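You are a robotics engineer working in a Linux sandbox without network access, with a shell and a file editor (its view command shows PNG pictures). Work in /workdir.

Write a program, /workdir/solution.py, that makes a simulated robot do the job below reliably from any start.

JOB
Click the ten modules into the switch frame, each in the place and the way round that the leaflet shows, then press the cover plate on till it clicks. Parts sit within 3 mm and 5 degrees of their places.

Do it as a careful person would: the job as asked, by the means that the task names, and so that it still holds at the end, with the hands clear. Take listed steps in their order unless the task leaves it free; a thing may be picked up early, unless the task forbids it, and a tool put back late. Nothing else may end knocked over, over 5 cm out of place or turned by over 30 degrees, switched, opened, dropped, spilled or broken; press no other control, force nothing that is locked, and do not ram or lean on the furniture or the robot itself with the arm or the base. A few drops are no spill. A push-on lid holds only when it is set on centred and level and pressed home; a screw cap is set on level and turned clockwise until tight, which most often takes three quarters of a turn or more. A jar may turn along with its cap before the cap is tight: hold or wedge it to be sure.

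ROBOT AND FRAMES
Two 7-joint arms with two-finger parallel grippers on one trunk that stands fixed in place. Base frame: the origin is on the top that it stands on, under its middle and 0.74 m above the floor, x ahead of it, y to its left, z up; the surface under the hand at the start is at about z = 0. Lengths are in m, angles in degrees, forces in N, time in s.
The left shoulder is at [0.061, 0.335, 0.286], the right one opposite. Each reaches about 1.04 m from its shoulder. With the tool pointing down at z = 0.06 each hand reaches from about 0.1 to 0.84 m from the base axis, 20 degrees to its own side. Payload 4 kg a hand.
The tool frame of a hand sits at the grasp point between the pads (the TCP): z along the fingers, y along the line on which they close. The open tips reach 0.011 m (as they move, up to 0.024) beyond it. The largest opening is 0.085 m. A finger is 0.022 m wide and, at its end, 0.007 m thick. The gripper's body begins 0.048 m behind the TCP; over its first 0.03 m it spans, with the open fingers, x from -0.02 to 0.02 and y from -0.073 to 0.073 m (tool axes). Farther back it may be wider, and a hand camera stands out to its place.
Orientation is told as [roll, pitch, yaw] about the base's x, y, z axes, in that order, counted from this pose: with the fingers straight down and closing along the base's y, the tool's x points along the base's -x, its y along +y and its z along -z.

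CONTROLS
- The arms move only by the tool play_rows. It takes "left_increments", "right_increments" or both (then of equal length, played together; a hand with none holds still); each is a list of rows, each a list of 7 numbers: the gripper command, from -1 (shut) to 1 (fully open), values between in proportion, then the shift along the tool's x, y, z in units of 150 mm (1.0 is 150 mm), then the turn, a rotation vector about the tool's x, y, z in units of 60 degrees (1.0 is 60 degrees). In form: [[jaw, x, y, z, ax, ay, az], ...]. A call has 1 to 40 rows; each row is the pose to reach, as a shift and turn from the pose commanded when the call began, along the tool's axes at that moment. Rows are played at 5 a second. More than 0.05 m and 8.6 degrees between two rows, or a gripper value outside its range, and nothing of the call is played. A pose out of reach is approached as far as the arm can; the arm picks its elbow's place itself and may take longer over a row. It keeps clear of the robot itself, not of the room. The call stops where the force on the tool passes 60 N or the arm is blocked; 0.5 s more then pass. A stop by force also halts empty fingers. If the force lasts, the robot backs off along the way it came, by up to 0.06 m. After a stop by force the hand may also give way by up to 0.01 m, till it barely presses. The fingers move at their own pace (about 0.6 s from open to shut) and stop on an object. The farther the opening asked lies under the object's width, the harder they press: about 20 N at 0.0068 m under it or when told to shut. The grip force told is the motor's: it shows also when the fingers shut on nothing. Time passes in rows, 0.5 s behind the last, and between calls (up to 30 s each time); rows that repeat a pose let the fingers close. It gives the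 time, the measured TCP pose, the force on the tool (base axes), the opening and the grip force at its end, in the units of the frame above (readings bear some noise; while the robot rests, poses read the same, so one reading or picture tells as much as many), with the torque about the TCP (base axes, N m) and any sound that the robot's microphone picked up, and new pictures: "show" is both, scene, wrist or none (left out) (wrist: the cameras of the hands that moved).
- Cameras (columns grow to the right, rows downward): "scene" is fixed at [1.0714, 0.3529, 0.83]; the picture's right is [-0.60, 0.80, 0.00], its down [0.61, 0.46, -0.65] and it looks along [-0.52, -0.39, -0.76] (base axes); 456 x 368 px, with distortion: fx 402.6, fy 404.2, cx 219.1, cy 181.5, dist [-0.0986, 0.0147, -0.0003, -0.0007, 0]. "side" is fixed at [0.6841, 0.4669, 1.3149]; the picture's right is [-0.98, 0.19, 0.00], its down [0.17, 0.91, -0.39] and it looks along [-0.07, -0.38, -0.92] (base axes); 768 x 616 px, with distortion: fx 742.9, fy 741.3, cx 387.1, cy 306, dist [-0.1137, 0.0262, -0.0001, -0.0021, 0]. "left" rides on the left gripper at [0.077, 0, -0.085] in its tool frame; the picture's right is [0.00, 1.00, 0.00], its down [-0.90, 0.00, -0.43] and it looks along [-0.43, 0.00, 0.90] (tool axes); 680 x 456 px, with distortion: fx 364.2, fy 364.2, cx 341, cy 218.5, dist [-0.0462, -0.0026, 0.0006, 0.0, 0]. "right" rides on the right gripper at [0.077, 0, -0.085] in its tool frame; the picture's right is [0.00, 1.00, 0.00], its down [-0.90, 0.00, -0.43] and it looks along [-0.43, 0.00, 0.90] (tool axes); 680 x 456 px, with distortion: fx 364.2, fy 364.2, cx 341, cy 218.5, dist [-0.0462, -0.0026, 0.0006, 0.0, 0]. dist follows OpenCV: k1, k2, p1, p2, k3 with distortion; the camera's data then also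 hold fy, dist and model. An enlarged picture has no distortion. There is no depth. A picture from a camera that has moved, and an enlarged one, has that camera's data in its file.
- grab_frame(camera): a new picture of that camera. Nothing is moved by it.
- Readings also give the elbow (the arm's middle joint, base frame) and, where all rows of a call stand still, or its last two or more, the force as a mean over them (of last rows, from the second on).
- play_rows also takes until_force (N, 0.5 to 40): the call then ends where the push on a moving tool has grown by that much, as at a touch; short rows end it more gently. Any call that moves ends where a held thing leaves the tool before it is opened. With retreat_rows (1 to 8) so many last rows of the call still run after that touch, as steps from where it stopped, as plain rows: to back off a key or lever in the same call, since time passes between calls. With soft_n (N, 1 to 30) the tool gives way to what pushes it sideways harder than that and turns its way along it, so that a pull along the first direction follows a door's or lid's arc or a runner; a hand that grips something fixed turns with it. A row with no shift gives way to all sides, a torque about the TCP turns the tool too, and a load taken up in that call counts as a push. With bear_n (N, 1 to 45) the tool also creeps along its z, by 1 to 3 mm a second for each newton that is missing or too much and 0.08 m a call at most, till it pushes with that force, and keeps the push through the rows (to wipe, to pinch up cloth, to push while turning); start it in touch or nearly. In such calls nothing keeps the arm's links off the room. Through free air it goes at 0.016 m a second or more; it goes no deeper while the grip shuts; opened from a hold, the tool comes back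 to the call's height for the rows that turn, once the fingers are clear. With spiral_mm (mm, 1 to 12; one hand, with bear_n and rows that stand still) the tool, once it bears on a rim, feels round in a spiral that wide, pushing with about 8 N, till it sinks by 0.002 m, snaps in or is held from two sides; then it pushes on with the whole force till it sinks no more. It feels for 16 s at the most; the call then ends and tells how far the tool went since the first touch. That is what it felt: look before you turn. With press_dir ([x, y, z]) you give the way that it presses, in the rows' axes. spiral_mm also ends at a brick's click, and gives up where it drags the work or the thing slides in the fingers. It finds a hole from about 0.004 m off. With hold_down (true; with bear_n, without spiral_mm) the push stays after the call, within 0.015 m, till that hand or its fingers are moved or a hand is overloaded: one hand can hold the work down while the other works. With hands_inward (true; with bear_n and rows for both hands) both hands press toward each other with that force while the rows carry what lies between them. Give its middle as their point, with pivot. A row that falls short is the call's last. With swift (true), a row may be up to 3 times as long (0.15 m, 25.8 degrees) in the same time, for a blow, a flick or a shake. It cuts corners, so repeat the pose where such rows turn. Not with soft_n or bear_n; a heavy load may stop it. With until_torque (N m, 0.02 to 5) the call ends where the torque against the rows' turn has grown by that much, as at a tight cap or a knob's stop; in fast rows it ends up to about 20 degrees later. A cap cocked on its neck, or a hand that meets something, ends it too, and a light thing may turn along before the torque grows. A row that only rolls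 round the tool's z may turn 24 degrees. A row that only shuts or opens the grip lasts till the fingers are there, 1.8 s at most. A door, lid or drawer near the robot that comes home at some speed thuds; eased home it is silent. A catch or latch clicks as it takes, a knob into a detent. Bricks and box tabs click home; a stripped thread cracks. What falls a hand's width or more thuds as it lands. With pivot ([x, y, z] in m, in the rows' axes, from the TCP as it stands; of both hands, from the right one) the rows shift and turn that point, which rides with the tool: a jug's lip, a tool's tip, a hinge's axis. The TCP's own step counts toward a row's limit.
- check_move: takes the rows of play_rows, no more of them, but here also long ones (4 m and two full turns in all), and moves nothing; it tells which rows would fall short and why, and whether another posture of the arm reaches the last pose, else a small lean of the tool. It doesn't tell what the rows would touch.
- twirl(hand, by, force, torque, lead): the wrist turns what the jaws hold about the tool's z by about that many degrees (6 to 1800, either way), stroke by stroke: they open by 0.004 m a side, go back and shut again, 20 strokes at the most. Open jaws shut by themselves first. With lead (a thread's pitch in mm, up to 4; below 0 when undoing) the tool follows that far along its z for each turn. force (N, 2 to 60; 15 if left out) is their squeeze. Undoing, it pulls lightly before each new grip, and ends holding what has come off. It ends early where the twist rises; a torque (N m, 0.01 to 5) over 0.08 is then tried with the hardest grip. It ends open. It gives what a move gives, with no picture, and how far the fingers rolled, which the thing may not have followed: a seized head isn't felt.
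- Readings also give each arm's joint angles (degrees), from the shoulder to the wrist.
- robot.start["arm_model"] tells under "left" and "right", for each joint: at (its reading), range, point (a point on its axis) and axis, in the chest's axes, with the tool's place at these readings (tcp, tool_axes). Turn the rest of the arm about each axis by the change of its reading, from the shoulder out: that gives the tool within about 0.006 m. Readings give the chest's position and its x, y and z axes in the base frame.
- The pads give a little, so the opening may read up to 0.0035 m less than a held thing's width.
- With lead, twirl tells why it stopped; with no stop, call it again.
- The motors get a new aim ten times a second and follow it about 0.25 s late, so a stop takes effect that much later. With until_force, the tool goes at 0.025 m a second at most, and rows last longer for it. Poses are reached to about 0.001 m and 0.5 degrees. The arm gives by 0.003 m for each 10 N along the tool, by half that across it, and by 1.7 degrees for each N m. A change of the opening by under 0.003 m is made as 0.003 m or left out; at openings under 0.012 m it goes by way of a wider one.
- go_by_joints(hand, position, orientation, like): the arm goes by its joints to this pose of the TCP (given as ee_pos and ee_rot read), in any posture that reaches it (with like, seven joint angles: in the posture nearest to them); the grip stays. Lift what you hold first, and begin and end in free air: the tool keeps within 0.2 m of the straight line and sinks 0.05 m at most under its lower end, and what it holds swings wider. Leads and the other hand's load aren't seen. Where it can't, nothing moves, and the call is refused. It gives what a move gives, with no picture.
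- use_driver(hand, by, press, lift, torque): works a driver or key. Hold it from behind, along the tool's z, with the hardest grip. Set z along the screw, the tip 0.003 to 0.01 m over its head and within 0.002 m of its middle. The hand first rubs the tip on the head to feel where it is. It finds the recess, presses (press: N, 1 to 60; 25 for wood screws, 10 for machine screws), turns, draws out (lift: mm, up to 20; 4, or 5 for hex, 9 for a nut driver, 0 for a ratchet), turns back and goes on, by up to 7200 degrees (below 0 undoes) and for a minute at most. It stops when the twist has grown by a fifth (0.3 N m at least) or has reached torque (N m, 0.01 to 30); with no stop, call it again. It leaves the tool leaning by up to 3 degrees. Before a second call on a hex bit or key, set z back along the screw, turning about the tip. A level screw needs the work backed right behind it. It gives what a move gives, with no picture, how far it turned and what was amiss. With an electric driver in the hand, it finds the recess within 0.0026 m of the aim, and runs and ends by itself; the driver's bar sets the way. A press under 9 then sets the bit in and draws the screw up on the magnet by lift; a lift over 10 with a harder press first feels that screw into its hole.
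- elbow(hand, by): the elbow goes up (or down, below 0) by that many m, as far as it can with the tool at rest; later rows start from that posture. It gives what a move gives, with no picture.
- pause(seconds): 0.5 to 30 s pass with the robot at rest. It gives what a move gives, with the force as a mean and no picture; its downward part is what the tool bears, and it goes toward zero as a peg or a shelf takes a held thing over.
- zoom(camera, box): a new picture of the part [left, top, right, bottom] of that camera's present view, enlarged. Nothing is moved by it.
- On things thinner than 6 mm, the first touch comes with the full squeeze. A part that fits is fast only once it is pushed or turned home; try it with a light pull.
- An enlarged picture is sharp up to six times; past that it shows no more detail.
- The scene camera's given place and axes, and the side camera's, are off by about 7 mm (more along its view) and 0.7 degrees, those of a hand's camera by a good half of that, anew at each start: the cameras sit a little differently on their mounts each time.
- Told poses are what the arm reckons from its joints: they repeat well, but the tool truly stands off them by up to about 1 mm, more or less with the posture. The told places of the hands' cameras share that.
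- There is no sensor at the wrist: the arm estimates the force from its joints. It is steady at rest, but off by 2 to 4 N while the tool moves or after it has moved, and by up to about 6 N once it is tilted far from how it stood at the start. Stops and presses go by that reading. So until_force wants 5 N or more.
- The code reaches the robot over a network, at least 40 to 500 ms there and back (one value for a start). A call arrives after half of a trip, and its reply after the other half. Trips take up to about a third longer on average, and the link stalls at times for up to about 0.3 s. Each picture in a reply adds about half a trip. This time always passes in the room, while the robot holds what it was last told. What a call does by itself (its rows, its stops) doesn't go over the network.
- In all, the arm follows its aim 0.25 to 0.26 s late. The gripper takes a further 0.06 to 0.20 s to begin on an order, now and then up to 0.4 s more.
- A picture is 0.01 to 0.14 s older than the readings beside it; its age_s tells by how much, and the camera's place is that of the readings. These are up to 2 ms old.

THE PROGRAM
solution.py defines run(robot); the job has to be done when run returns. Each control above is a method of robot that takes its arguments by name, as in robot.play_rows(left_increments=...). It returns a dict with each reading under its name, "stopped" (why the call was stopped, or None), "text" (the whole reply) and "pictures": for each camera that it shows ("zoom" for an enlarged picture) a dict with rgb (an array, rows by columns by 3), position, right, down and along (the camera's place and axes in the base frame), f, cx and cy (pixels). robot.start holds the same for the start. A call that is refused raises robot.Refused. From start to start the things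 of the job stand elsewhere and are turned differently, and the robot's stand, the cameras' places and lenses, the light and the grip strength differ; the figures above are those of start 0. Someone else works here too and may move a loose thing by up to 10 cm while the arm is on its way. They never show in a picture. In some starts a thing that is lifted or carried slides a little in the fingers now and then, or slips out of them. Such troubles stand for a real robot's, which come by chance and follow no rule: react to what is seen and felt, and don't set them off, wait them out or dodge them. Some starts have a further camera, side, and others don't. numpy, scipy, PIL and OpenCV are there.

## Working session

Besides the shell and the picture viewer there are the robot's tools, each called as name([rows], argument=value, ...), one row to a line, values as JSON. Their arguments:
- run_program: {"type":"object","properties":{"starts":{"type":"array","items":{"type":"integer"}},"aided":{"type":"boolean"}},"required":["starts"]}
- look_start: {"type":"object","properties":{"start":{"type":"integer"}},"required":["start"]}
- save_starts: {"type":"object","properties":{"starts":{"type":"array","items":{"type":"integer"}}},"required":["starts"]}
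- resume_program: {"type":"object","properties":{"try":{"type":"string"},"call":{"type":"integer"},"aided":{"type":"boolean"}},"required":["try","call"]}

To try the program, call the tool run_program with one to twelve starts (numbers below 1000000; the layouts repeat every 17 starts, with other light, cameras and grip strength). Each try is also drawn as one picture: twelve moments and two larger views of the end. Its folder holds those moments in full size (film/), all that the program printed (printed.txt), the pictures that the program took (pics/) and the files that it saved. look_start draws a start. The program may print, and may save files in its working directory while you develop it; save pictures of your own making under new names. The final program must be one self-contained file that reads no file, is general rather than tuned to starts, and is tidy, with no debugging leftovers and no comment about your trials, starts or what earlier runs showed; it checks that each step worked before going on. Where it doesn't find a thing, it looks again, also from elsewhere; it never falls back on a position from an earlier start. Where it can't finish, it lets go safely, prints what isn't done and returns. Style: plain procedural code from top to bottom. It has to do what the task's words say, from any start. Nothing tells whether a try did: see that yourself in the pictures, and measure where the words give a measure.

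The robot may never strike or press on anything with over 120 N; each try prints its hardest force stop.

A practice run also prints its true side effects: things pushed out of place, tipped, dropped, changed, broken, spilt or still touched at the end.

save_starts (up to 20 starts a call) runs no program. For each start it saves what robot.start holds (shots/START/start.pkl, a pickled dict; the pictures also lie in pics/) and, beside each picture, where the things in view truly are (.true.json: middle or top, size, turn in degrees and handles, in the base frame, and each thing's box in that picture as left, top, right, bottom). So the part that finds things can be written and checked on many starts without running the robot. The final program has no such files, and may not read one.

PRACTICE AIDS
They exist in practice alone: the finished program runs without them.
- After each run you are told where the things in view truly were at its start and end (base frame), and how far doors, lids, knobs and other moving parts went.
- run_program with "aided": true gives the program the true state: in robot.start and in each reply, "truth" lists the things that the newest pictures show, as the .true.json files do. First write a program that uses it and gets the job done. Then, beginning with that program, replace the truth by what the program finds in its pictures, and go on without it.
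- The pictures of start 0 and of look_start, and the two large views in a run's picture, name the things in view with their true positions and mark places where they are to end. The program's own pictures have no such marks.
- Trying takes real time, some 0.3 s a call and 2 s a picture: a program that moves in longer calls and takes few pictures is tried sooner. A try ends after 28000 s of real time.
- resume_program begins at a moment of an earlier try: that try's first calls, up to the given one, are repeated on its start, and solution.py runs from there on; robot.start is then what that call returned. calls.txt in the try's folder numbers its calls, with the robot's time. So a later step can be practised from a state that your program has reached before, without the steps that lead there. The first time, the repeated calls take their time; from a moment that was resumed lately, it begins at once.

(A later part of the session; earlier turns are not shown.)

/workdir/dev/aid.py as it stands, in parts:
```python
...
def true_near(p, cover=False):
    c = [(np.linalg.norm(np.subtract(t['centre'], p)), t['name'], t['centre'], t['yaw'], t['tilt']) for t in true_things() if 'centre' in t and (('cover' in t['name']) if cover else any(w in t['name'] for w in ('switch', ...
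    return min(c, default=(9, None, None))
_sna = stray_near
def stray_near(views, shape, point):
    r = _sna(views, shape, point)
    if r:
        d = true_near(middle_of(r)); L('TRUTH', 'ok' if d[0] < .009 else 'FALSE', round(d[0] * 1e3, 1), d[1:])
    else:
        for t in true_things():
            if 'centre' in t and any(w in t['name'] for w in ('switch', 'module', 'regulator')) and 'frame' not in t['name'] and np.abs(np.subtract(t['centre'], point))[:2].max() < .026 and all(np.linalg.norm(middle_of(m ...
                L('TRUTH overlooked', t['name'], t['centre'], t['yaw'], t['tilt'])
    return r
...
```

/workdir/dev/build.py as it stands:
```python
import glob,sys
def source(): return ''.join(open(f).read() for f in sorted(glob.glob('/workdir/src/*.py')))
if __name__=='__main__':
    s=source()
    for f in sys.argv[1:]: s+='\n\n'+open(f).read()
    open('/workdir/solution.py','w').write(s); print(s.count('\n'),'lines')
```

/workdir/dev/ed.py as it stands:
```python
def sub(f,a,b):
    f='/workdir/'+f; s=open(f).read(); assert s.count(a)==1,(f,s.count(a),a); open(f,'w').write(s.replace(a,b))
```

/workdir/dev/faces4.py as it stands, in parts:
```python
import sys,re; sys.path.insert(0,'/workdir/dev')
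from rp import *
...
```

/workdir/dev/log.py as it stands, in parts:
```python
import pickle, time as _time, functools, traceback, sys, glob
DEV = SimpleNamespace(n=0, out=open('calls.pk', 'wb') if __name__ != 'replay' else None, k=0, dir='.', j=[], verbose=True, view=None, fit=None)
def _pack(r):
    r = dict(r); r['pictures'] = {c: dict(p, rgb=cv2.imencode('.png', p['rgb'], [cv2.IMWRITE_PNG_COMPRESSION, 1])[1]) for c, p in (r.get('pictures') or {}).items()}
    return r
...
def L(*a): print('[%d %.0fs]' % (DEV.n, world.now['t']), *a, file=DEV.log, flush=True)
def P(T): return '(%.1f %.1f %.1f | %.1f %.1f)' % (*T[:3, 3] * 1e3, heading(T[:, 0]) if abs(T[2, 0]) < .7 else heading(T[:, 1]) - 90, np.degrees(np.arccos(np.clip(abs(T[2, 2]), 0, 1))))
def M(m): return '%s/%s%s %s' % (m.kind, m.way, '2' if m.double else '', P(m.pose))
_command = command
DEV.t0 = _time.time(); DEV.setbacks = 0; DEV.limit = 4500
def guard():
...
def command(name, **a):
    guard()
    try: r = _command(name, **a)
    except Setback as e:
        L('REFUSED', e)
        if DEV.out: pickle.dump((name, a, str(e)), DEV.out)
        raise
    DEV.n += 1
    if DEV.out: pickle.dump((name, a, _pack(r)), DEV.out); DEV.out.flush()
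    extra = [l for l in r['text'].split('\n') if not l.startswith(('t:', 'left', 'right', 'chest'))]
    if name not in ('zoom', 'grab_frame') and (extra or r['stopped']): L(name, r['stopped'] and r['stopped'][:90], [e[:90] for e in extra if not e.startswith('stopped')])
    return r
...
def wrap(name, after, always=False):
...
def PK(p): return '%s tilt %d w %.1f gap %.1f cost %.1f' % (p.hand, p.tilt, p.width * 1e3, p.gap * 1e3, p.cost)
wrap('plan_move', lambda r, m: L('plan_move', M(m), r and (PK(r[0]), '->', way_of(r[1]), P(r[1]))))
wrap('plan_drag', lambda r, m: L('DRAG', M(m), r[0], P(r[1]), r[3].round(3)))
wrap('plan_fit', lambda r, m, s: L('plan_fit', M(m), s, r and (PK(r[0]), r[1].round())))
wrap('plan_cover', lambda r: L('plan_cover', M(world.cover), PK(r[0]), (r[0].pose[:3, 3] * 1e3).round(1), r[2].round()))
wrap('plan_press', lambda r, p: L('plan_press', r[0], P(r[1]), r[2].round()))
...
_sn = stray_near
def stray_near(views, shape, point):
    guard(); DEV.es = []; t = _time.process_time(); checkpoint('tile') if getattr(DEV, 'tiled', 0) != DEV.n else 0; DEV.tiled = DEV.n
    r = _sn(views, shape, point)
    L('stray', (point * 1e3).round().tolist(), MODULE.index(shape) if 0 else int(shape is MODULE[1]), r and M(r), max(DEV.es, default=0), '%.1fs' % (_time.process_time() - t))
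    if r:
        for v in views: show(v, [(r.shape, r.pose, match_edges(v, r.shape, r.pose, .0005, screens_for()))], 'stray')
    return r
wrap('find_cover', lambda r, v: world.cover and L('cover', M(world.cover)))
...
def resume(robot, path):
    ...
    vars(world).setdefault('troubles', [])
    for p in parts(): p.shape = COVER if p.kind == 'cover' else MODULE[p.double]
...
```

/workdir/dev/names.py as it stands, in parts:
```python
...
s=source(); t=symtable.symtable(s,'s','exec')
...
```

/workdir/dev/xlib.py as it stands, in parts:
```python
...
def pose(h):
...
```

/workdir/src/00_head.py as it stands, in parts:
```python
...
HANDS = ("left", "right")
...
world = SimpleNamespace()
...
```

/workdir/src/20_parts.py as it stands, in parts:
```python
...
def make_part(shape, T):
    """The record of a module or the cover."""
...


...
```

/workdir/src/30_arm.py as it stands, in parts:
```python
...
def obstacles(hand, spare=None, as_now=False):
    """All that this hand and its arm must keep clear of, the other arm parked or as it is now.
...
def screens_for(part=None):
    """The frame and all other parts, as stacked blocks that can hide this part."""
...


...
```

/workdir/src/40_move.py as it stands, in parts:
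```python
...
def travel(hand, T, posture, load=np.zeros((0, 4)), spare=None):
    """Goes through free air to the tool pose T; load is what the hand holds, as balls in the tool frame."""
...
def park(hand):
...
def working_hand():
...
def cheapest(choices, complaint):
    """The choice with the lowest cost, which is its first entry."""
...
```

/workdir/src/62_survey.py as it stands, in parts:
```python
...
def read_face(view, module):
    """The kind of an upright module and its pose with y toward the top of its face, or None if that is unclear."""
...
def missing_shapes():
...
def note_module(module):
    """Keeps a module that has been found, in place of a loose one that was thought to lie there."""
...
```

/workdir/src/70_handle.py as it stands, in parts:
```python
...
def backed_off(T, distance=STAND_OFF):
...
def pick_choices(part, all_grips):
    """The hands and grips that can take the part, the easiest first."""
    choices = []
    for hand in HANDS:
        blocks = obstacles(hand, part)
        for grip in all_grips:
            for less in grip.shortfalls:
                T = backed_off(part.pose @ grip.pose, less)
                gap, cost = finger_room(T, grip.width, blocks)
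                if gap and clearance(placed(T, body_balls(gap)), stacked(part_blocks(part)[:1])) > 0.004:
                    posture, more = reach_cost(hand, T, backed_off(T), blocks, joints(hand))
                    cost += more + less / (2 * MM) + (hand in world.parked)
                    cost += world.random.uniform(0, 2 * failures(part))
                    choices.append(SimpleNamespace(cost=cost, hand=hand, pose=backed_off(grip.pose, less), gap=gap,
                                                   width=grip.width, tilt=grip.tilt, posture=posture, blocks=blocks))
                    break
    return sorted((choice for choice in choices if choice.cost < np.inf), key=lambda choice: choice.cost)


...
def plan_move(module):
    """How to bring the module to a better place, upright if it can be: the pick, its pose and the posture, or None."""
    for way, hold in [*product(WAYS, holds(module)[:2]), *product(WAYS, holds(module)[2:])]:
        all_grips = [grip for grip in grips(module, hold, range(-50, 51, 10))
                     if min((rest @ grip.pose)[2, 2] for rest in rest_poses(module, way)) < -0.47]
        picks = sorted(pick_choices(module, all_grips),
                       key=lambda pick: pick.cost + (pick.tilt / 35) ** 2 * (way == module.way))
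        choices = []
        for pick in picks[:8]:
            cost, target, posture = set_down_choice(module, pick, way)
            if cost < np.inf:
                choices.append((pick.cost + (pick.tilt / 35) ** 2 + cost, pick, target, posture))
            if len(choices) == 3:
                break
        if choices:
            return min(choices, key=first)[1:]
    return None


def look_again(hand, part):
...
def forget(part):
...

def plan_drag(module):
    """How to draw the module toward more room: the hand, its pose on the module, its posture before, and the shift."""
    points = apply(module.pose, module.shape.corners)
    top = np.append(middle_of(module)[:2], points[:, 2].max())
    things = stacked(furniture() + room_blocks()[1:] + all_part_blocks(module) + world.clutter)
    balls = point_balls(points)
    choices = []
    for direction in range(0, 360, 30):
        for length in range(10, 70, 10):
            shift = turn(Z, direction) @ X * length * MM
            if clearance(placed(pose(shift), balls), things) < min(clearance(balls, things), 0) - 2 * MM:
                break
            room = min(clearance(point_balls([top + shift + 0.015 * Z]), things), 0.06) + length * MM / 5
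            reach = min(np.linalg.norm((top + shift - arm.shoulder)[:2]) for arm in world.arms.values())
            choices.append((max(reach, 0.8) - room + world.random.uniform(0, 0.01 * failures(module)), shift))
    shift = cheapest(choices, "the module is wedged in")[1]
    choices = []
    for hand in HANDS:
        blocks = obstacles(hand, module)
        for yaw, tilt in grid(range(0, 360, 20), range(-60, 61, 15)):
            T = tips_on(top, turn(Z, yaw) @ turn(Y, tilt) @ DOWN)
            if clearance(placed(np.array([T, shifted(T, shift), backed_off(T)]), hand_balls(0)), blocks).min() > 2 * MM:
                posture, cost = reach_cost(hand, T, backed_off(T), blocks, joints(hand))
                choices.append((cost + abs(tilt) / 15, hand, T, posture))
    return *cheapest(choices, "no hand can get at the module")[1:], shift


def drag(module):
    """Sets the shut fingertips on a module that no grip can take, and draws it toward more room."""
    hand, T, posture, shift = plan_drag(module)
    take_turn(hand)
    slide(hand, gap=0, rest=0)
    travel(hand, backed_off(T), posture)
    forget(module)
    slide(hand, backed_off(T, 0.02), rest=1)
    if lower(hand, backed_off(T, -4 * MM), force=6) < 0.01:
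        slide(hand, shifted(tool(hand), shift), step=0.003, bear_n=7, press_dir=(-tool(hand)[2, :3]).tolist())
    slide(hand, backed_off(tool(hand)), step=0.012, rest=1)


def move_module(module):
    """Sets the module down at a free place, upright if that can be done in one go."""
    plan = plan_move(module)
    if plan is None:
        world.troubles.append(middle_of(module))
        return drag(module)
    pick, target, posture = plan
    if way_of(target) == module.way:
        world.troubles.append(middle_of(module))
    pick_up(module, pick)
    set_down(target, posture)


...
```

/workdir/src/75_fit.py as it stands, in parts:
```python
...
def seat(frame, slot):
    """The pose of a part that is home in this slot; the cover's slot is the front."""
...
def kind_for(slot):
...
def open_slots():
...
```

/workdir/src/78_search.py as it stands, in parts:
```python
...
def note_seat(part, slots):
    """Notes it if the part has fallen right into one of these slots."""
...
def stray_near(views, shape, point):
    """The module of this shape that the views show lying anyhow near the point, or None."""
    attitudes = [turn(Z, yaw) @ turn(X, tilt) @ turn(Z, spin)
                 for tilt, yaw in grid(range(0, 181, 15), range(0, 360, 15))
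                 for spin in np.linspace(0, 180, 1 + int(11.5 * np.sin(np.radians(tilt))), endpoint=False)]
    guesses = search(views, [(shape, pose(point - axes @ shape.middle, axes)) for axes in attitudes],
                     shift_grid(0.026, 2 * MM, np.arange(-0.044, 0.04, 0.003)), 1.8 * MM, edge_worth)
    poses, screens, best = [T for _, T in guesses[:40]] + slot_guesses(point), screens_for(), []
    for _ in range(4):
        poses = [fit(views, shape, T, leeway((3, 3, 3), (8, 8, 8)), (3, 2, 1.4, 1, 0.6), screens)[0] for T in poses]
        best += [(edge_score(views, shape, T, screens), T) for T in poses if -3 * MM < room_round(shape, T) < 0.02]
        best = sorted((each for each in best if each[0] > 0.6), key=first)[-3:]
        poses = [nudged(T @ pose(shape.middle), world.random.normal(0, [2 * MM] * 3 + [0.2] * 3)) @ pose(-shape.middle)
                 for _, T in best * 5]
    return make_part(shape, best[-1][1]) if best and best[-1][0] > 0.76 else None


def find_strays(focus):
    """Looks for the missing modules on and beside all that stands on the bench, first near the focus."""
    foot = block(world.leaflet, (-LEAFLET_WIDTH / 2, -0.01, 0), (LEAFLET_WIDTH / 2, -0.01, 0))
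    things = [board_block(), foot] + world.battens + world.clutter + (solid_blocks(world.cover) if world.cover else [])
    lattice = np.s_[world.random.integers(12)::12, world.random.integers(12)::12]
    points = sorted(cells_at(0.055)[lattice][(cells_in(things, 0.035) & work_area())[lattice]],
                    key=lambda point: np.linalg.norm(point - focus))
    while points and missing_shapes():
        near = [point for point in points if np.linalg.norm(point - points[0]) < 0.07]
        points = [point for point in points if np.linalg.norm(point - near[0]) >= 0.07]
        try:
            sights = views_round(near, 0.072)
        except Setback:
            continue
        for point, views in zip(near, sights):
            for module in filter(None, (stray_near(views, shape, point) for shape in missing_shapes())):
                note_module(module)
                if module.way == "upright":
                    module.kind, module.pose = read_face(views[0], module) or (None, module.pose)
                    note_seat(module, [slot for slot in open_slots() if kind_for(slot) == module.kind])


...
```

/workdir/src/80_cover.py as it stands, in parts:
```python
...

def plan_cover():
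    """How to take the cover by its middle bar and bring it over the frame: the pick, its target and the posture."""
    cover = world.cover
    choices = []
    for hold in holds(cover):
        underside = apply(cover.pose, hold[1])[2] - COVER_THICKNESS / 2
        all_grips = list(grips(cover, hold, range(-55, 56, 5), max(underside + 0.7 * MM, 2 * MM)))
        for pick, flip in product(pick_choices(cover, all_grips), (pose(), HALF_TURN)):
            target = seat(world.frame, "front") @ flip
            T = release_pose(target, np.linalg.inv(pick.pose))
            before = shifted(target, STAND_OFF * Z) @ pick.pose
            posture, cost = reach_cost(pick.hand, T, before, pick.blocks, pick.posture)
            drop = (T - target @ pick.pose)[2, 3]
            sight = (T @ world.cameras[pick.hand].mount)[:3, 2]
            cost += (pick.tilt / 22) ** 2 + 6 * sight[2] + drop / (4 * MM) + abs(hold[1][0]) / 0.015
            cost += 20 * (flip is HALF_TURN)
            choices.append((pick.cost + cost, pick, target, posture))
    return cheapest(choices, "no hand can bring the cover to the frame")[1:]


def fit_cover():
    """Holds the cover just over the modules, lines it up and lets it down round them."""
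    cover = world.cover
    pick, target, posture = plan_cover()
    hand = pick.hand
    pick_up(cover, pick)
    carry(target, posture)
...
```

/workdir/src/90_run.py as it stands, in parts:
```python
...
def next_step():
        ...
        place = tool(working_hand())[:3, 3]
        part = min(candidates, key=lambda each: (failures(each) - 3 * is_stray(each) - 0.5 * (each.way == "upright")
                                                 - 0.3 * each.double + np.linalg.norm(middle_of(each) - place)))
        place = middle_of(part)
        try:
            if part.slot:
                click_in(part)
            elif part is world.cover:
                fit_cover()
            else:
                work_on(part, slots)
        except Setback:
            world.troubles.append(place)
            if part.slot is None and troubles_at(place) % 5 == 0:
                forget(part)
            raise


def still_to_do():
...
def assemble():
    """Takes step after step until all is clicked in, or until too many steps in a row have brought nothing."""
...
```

```bash
cd /workdir; cp -r src src_v2; cat > /tmp/e.py <<'EOF'
import sys; sys.path.insert(0,'/workdir/dev')
from ed import sub
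f='src/70_handle.py'
sub(f,'''def plan_drag(module):
    """How to draw the module toward more room: the hand, its pose on the module, its posture before, and the shift."""
''','''def way_to_room(module):
    """The point on top of a module that no grip can take, and the shift that brings it toward more room."""
''')
sub(f,'''    shift = cheapest(choices, "the module is wedged in")[1]
    choices = []
    for hand in HANDS:
        blocks = obstacles(hand, module)
''','''    return top, cheapest(choices, "the module is wedged in")[1]


def plan_drag(part, top, shift):
    """The hand that can draw the part along, its pose on the part, and its posture before."""
    choices = []
    for hand in HANDS:
        blocks = obstacles(hand, part)
''')
sub(f,'''    return *cheapest(choices, "no hand can get at the module")[1:], shift


def drag(module):
    """Sets the shut fingertips on a module that no grip can take, and draws it toward more room."""
    hand, T, posture, shift = plan_drag(module)
''','''    return cheapest(choices, "no hand can get at the part")[1:]


def drag(part, top, shift):
    """Sets the shut fingertips on this point of the part, and draws it along by the shift."""
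    hand, T, posture = plan_drag(part, top, shift)
''')
sub(f,'''    travel(hand, backed_off(T), posture)
    forget(module)
''','''    travel(hand, backed_off(T), posture)
    forget(part)
''')
sub(f,'''        return drag(module)
''','''        return drag(module, *way_to_room(module))
''')
f='src/80_cover.py'
sub(f,'''    """How to take the cover by its middle bar and bring it over the frame: the pick, its target and the posture."""
''','''    """How to take the cover by its middle bar to the frame: the pick, its target and the posture, or None."""
''')
sub(f,'''            choices.append((pick.cost + cost, pick, target, posture))
    return cheapest(choices, "no hand can bring the cover to the frame")[1:]


def fit_cover():
    """Holds the cover just over the modules, lines it up and lets it down round them."""
    cover = world.cover
    pick, target, posture = plan_cover()
    hand = pick.hand
''','''            if cost < np.inf:
                choices.append((pick.cost + cost, pick, target, posture))
    return min(choices, key=first)[1:] if choices else None


def fit_cover(cover, pick, target, posture):
    """Holds the cover just over the modules, lines it up and lets it down round them."""
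    hand = pick.hand
''')
open('/workdir/'+f,'a').write('''

def work_on_cover(cover):
    """Puts the cover on. If no grip can take it, as when it lies askew on the modules, draws it toward its seat."""
    plan = plan_cover(cover)
    if plan:
        fit_cover(cover, *plan)
    else:
        shift = (world.frame - cover.pose)[:3, 3] * [1, 1, 0]
        drag(cover, cover.pose[:3, 3], shift / max(np.linalg.norm(shift) / 0.03, 1))
''')
sub(f,'''def plan_cover():''','''def plan_cover(cover):''')
sub(f,'''    cover = world.cover
    choices = []
''','''    choices = []
''')
sub('src/90_run.py','''                fit_cover()
''','''                work_on_cover(part)
''')
f='src/78_search.py'
sub(f,'''    """The module of this shape that the views show lying anyhow near the point, or None."""
''','''    """How clearly the views show a module of this shape lying anyhow near the point, and its pose."""
''')
sub(f,'''    return make_part(shape, best[-1][1]) if best and best[-1][0] > 0.76 else None


def find_strays(focus):
    """Looks for the missing modules on and beside all that stands on the bench, first near the focus."""
''','''    return best[-1] if best else (0, None)


def note_stray(shape, T, view):
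    module = make_part(shape, T)
    note_module(module)
    if module.way == "upright":
        module.kind, module.pose = read_face(view, module) or (None, T)
        note_seat(module, [slot for slot in open_slots() if kind_for(slot) == module.kind])


def find_strays(focus):
    """Looks for the missing modules on and beside all that stands on the bench, first near the focus.

    A doubtful find counts only when there is no better one anywhere.
    """
''')
sub(f,'''    while points and missing_shapes():
''','''    doubtful = []
    while points and missing_shapes():
''')
sub(f,'''            for module in filter(None, (stray_near(views, shape, point) for shape in missing_shapes())):
                note_module(module)
                if module.way == "upright":
                    module.kind, module.pose = read_face(views[0], module) or (None, module.pose)
                    note_seat(module, [slot for slot in open_slots() if kind_for(slot) == module.kind])
''','''            for shape in missing_shapes():
                score, T = stray_near(views, shape, point)
                if score > 0.82:
                    note_stray(shape, T, views[0])
                elif score > 0.76:
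                    doubtful.append((score, shape, T, views[0]))
    for shape in missing_shapes():
        finds = [find for find in doubtful if find[1] is shape]
        if finds:
            note_stray(*max(finds, key=first)[1:])
''')
f='dev/log.py'
sub(f,"""wrap('plan_drag', lambda r, m: L('DRAG', M(m), r[0], P(r[1]), r[3].round(3)))""","""wrap('plan_drag', lambda r, m, top, s: L('DRAG', M(m), r[0], P(r[1]), s.round(3)))""")
sub(f,"""wrap('plan_cover', lambda r: L('plan_cover', M(world.cover), PK(r[0]), (r[0].pose[:3, 3] * 1e3).round(1), r[2].round()))""","""wrap('plan_cover', lambda r, c: L('plan_cover', M(world.cover), r and (PK(r[0]), (r[0].pose[:3, 3] * 1e3).round(1), r[2].round())))""")
sub(f,"""    r = _sn(views, shape, point)
""","""    res = _sn(views, shape, point); r = make_part(shape, res[1]) if res[0] > .76 else None
""")
sub(f,"""screens_for()))], 'stray')
    return r""","""screens_for()))], 'stray')
    return res""")
f='dev/aid.py'
sub(f,"""    r = _sna(views, shape, point)
""","""    res = _sna(views, shape, point); r = make_part(shape, res[1]) if res[0] > .76 else None
""")
sub(f,"""t['yaw'], t['tilt'])
    return r""","""t['yaw'], t['tilt'])
    return res""")
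sub('dev/log.py',"DEV = SimpleNamespace(n=0, out=open('calls.pk', 'wb') if __name__ != 'replay' else None,","DEV = SimpleNamespace(n=0, out=open('/dev/null', 'wb') if __name__ != 'replay' else None,")
EOF
python3 /tmp/e.py; python3 dev/names.py; cat src/80_cover.py | tail -50
cat > dev/res.py <<'EOF'
def run(robot):
    resume(robot, '024_start30/w708_step'); world.patience = 90
    try: assemble(); park(working_hand())
    except Exception as e: L('CRASH', traceback.format_exc()); print('CRASH', repr(e)[:100])
    L('END', len(still_to_do()))
EOF
python3 dev/build.py dev/log.py dev/res.py; df -h /workdir | tail -1
```

```text
unused ['run'] longest line 120
    return poses[np.argmax(np.min(rooms, 0) > MM)]


def plan_cover(cover):
    """How to take the cover by its middle bar to the frame: the pick, its target and the posture, or None."""
    choices = []
    for hold in holds(cover):
        underside = apply(cover.pose, hold[1])[2] - COVER_THICKNESS / 2
        all_grips = list(grips(cover, hold, range(-55, 56, 5), max(underside + 0.7 * MM, 2 * MM)))
        for pick, flip in product(pick_choices(cover, all_grips), (pose(), HALF_TURN)):
            target = seat(world.frame, "front") @ flip
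            T = release_pose(target, np.linalg.inv(pick.pose))
            before = shifted(target, STAND_OFF * Z) @ pick.pose
            posture, cost = reach_cost(pick.hand, T, before, pick.blocks, pick.posture)
            drop = (T - target @ pick.pose)[2, 3]
            sight = (T @ world.cameras[pick.hand].mount)[:3, 2]
            cost += (pick.tilt / 22) ** 2 + 6 * sight[2] + drop / (4 * MM) + abs(hold[1][0]) / 0.015
            cost += 20 * (flip is HALF_TURN)
            if cost < np.inf:
                choices.append((pick.cost + cost, pick, target, posture))
    return min(choices, key=first)[1:] if choices else None


def fit_cover(cover, pick, target, posture):
    """Holds the cover just over the modules, lines it up and lets it down round them."""
    hand = pick.hand
    pick_up(cover, pick)
    carry(target, posture)
    for height in (0.03, 0.012):
        if not measure_load():
            raise Setback("the cover has slid in the fingers")
        slide_exactly(hand, shifted(release_pose(target, world.load.held), height * Z))
    measure_load()
    T = release_pose(target, world.load.held)
    slide_exactly(hand, frame_as_seen(hand) @ np.linalg.inv(world.frame) @ T, step=0.005)
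    follow_load()
    let_go(hand, COVER_RELEASE)
    cover.slot, cover.pose = "front", seat(world.frame, "front")
    rise(hand, STAND_OFF)
    check_seat(hand, cover)


def work_on_cover(cover):
    """Puts the cover on. If no grip can take it, as when it lies askew on the modules, draws it toward its seat."""
    plan = plan_cover(cover)
    if plan:
        fit_cover(cover, *plan)
    else:
        shift = (world.frame - cover.pose)[:3, 3] * [1, 1, 0]
        drag(cover, cover.pose[:3, 3], shift / max(np.linalg.norm(shift) / 0.03, 1))
2250 lines
/dev/vda        252G  8.1G   74G  10% /
```

resume_program(try="024_start30", call=708)

```text
start 30: the program ran to its end; ended at 1292 s after 13 calls; force stops 0; side effects: none; picture: runs/025_start30/film.png
truly, at the start (base frame, m): light switch middle [0.538, -0.191, 0.011], turned 35.0 degrees; light switch middle [0.132, -0.08, 0.011], turned 173.0 degrees; fan regulator middle [0.261, 0.065, 0.022], turned -164.0 degrees; light switch middle [0.103, -0.154, 0.011], turned -171.0 degrees; light switch middle [0.384, -0.184, 0.011], turned 42.0 degrees; power switch middle [0.408, -0.106, 0.011], turned -105.0 degrees; indicator module middle [0.276, -0.047, 0.011], turned 85.0 degrees; socket module middle [0.568, 0.182, 0.016], turned -51.0 degrees; blank module middle [0.203, -0.161, 0.01], turned -129.0 degrees; charger module middle [0.269, 0.181, 0.01], turned 167.0 degrees; cover plate middle [0.642, -0.063, 0.022], turned -179.0 degrees; leaflet middle [0.419, -0.353, 0.133], turned 179.0 degrees; batten rest middle [0.642, -0.063, 0.009], turned 178.0 degrees
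truly, at the end (base frame, m): light switch middle [0.476, -0.014, 0.044], turned 180.0 degrees; light switch middle [0.386, -0.014, 0.044], turned -180.0 degrees; fan regulator middle [0.42, -0.014, 0.048], turned -180.0 degrees; light switch middle [0.364, -0.014, 0.044], turned -180.0 degrees; light switch middle [0.454, -0.014, 0.044], turned -180.0 degrees; power switch middle [0.476, 0.058, 0.044], turned 180.0 degrees; indicator module middle [0.454, 0.058, 0.043], turned -180.0 degrees; socket module middle [0.42, 0.058, 0.042], turned -180.0 degrees; blank module middle [0.386, 0.058, 0.042], turned -180.0 degrees; charger module middle [0.364, 0.058, 0.042], turned 180.0 degrees; cover plate middle [0.42, 0.022, 0.053], turned 180.0 degrees; batten rest middle [0.642, -0.064, 0.009], turned 178.0 degrees; leaflet middle [0.419, -0.353, 0.133], turned 179.0 degrees
CRASH AttributeError("'types.SimpleNamespace' object has no attribute 'face'")
```

```bash
cd /workdir; sed -i 's/verbose=True, view=None, fit=None)/verbose=True, view=None, fit=None, face=None)/' dev/log.py; python3 dev/build.py dev/log.py dev/res.py; cut -c1-200 runs/025_start30/log.txt | head -24
```

```text
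2250 lines
[0 1271s] plan_cover cover/upright (439.1 22.9 61.0 | 178.8 2.9) None
[0 1271s] DRAG cover/upright (439.1 22.9 61.0 | 178.8 2.9) left (439.1 22.9 84.9 | 20.0 0.0) [-0.018  0.    -0.   ]
[1 1273s]  slide {'gap': 0, 'rest': 0} False z 297.3 F [1.4, -1.6, 2.2] gap 0.0
[2 1275s]  travel left (439.1 22.9 144.9 | 20.0 0.0) q [ 34.  34.  -9.  92.   6.  55. -64.] dq 0.5
[3 1276s]  slide {'rest': 1} [ 0.1 -0.5  0.1] z 105.0 F [1.1, -1.9, 2.6] gap 0.0
[4 1278s] play_rows stopped in row 6 (left hand): the force on the tool changed by as much as was asked; the c []
[4 1278s]  slide {'step': 0.005, 'until_force': 6} [-0.4  0.2  6.5] z 87.4 F [1.6, -1.5, 3.9] gap 0.0
[5 1280s]  slide {'step': 0.003, 'bear_n': 7} [ 0.3 -0.4 -3.8] z 83.6 F [0.0, -2.7, 1.2] gap 0.0
[6 1282s]  slide {'step': 0.012, 'rest': 1} [-0.3  0.4  0.1] z 143.7 F [0.4, -1.2, 1.7] gap 0.0
[7 1285s]  travel left (393.7 24.1 344.7 | -0.1 18.5) q [ 37.  11. -19.  90.  20.  69. -61.] dq 0.7
[9 1288s]  travel left (425.0 25.9 297.8 | 19.9 5.5) q [ 36.  22. -11.  81.  10.  75. -68.] dq 0.3
[10 1288s] flat True (419.5 22.4 56.3 | -0.4 1.4) 1.0
[10 1288s] note_seat cover/upright (420.6 23.1 56.4 | 179.8 0.0) front
[10 1288s] cover cover/upright (420.6 23.1 56.4 | 179.8 0.0)
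[10 1288s] PARTS 10 True [(array([ 0.938, -0.346]), array([0.077, 0.075])), (array([0.09 , 0.154]), array([0.018, 0.018])), (array([ 0.156, -0.2  ]), array([0.02 , 0.016])), (array([0.154, 0.274]), ar
[10 1288s] plan_press left (420.6 23.1 80.3 | -0.2 0.0) [ 35.  32.  -9.  95.   6.  53. -45.]
[11 1291s]  travel left (420.6 23.1 140.3 | -0.2 0.0) q [ 35.  32.  -9.  95.   6.  53. -45.] dq 0.7
[12 1291s] frame seen True [-0.  -0.5  0.7] 0.2 sup 0.99 of 222
[13 1291s] CRASH Traceback (most recent call last):
  File "solution.py", line 2248, in run
    try: assemble(); park(working_hand())
         ~~~~~~~~^^
  File "solution.py", line 2110, in assemble
    next_step()
```

resume_program(try="024_start30", call=708)

```text
start 30: the program ran to its end; ended at 1308 s after 20 calls; force stops 0; side effects: none; picture: runs/026_start30/film.png
truly, at the start (base frame, m): light switch middle [0.538, -0.191, 0.011], turned 35.0 degrees; light switch middle [0.132, -0.08, 0.011], turned 173.0 degrees; fan regulator middle [0.261, 0.065, 0.022], turned -164.0 degrees; light switch middle [0.103, -0.154, 0.011], turned -171.0 degrees; light switch middle [0.384, -0.184, 0.011], turned 42.0 degrees; power switch middle [0.408, -0.106, 0.011], turned -105.0 degrees; indicator module middle [0.276, -0.047, 0.011], turned 85.0 degrees; socket module middle [0.568, 0.182, 0.016], turned -51.0 degrees; blank module middle [0.203, -0.161, 0.01], turned -129.0 degrees; charger module middle [0.269, 0.181, 0.01], turned 167.0 degrees; cover plate middle [0.642, -0.063, 0.022], turned -179.0 degrees; leaflet middle [0.419, -0.353, 0.133], turned 179.0 degrees; batten rest middle [0.642, -0.063, 0.009], turned 178.0 degrees
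truly, at the end (base frame, m): light switch middle [0.476, -0.014, 0.044], turned 180.0 degrees; light switch middle [0.386, -0.014, 0.044], turned -180.0 degrees; fan regulator middle [0.42, -0.014, 0.048], turned -180.0 degrees; light switch middle [0.364, -0.014, 0.044], turned -180.0 degrees; light switch middle [0.454, -0.014, 0.044], turned -180.0 degrees; power switch middle [0.476, 0.058, 0.044], turned 180.0 degrees; indicator module middle [0.454, 0.058, 0.043], turned -180.0 degrees; socket module middle [0.42, 0.058, 0.042], turned -180.0 degrees; blank module middle [0.386, 0.058, 0.042], turned -180.0 degrees; charger module middle [0.364, 0.058, 0.042], turned 180.0 degrees; cover plate middle [0.42, 0.022, 0.052], turned 180.0 degrees; leaflet middle [0.419, -0.353, 0.133], turned 179.0 degrees
```

```bash
cd /workdir; python3 - <<'EOF'
import sys; sys.path.insert(0,'/workdir/dev')
from ed import sub
sub('dev/log.py',"    if DEV.out: pickle.dump((name, a, _pack(r)), DEV.out); DEV.out.flush()\n","")
sub('dev/log.py',"DEV.limit = 4500","DEV.limit = 7000")
EOF
python3 dev/build.py dev/log.py
```

```text
2242 lines
```

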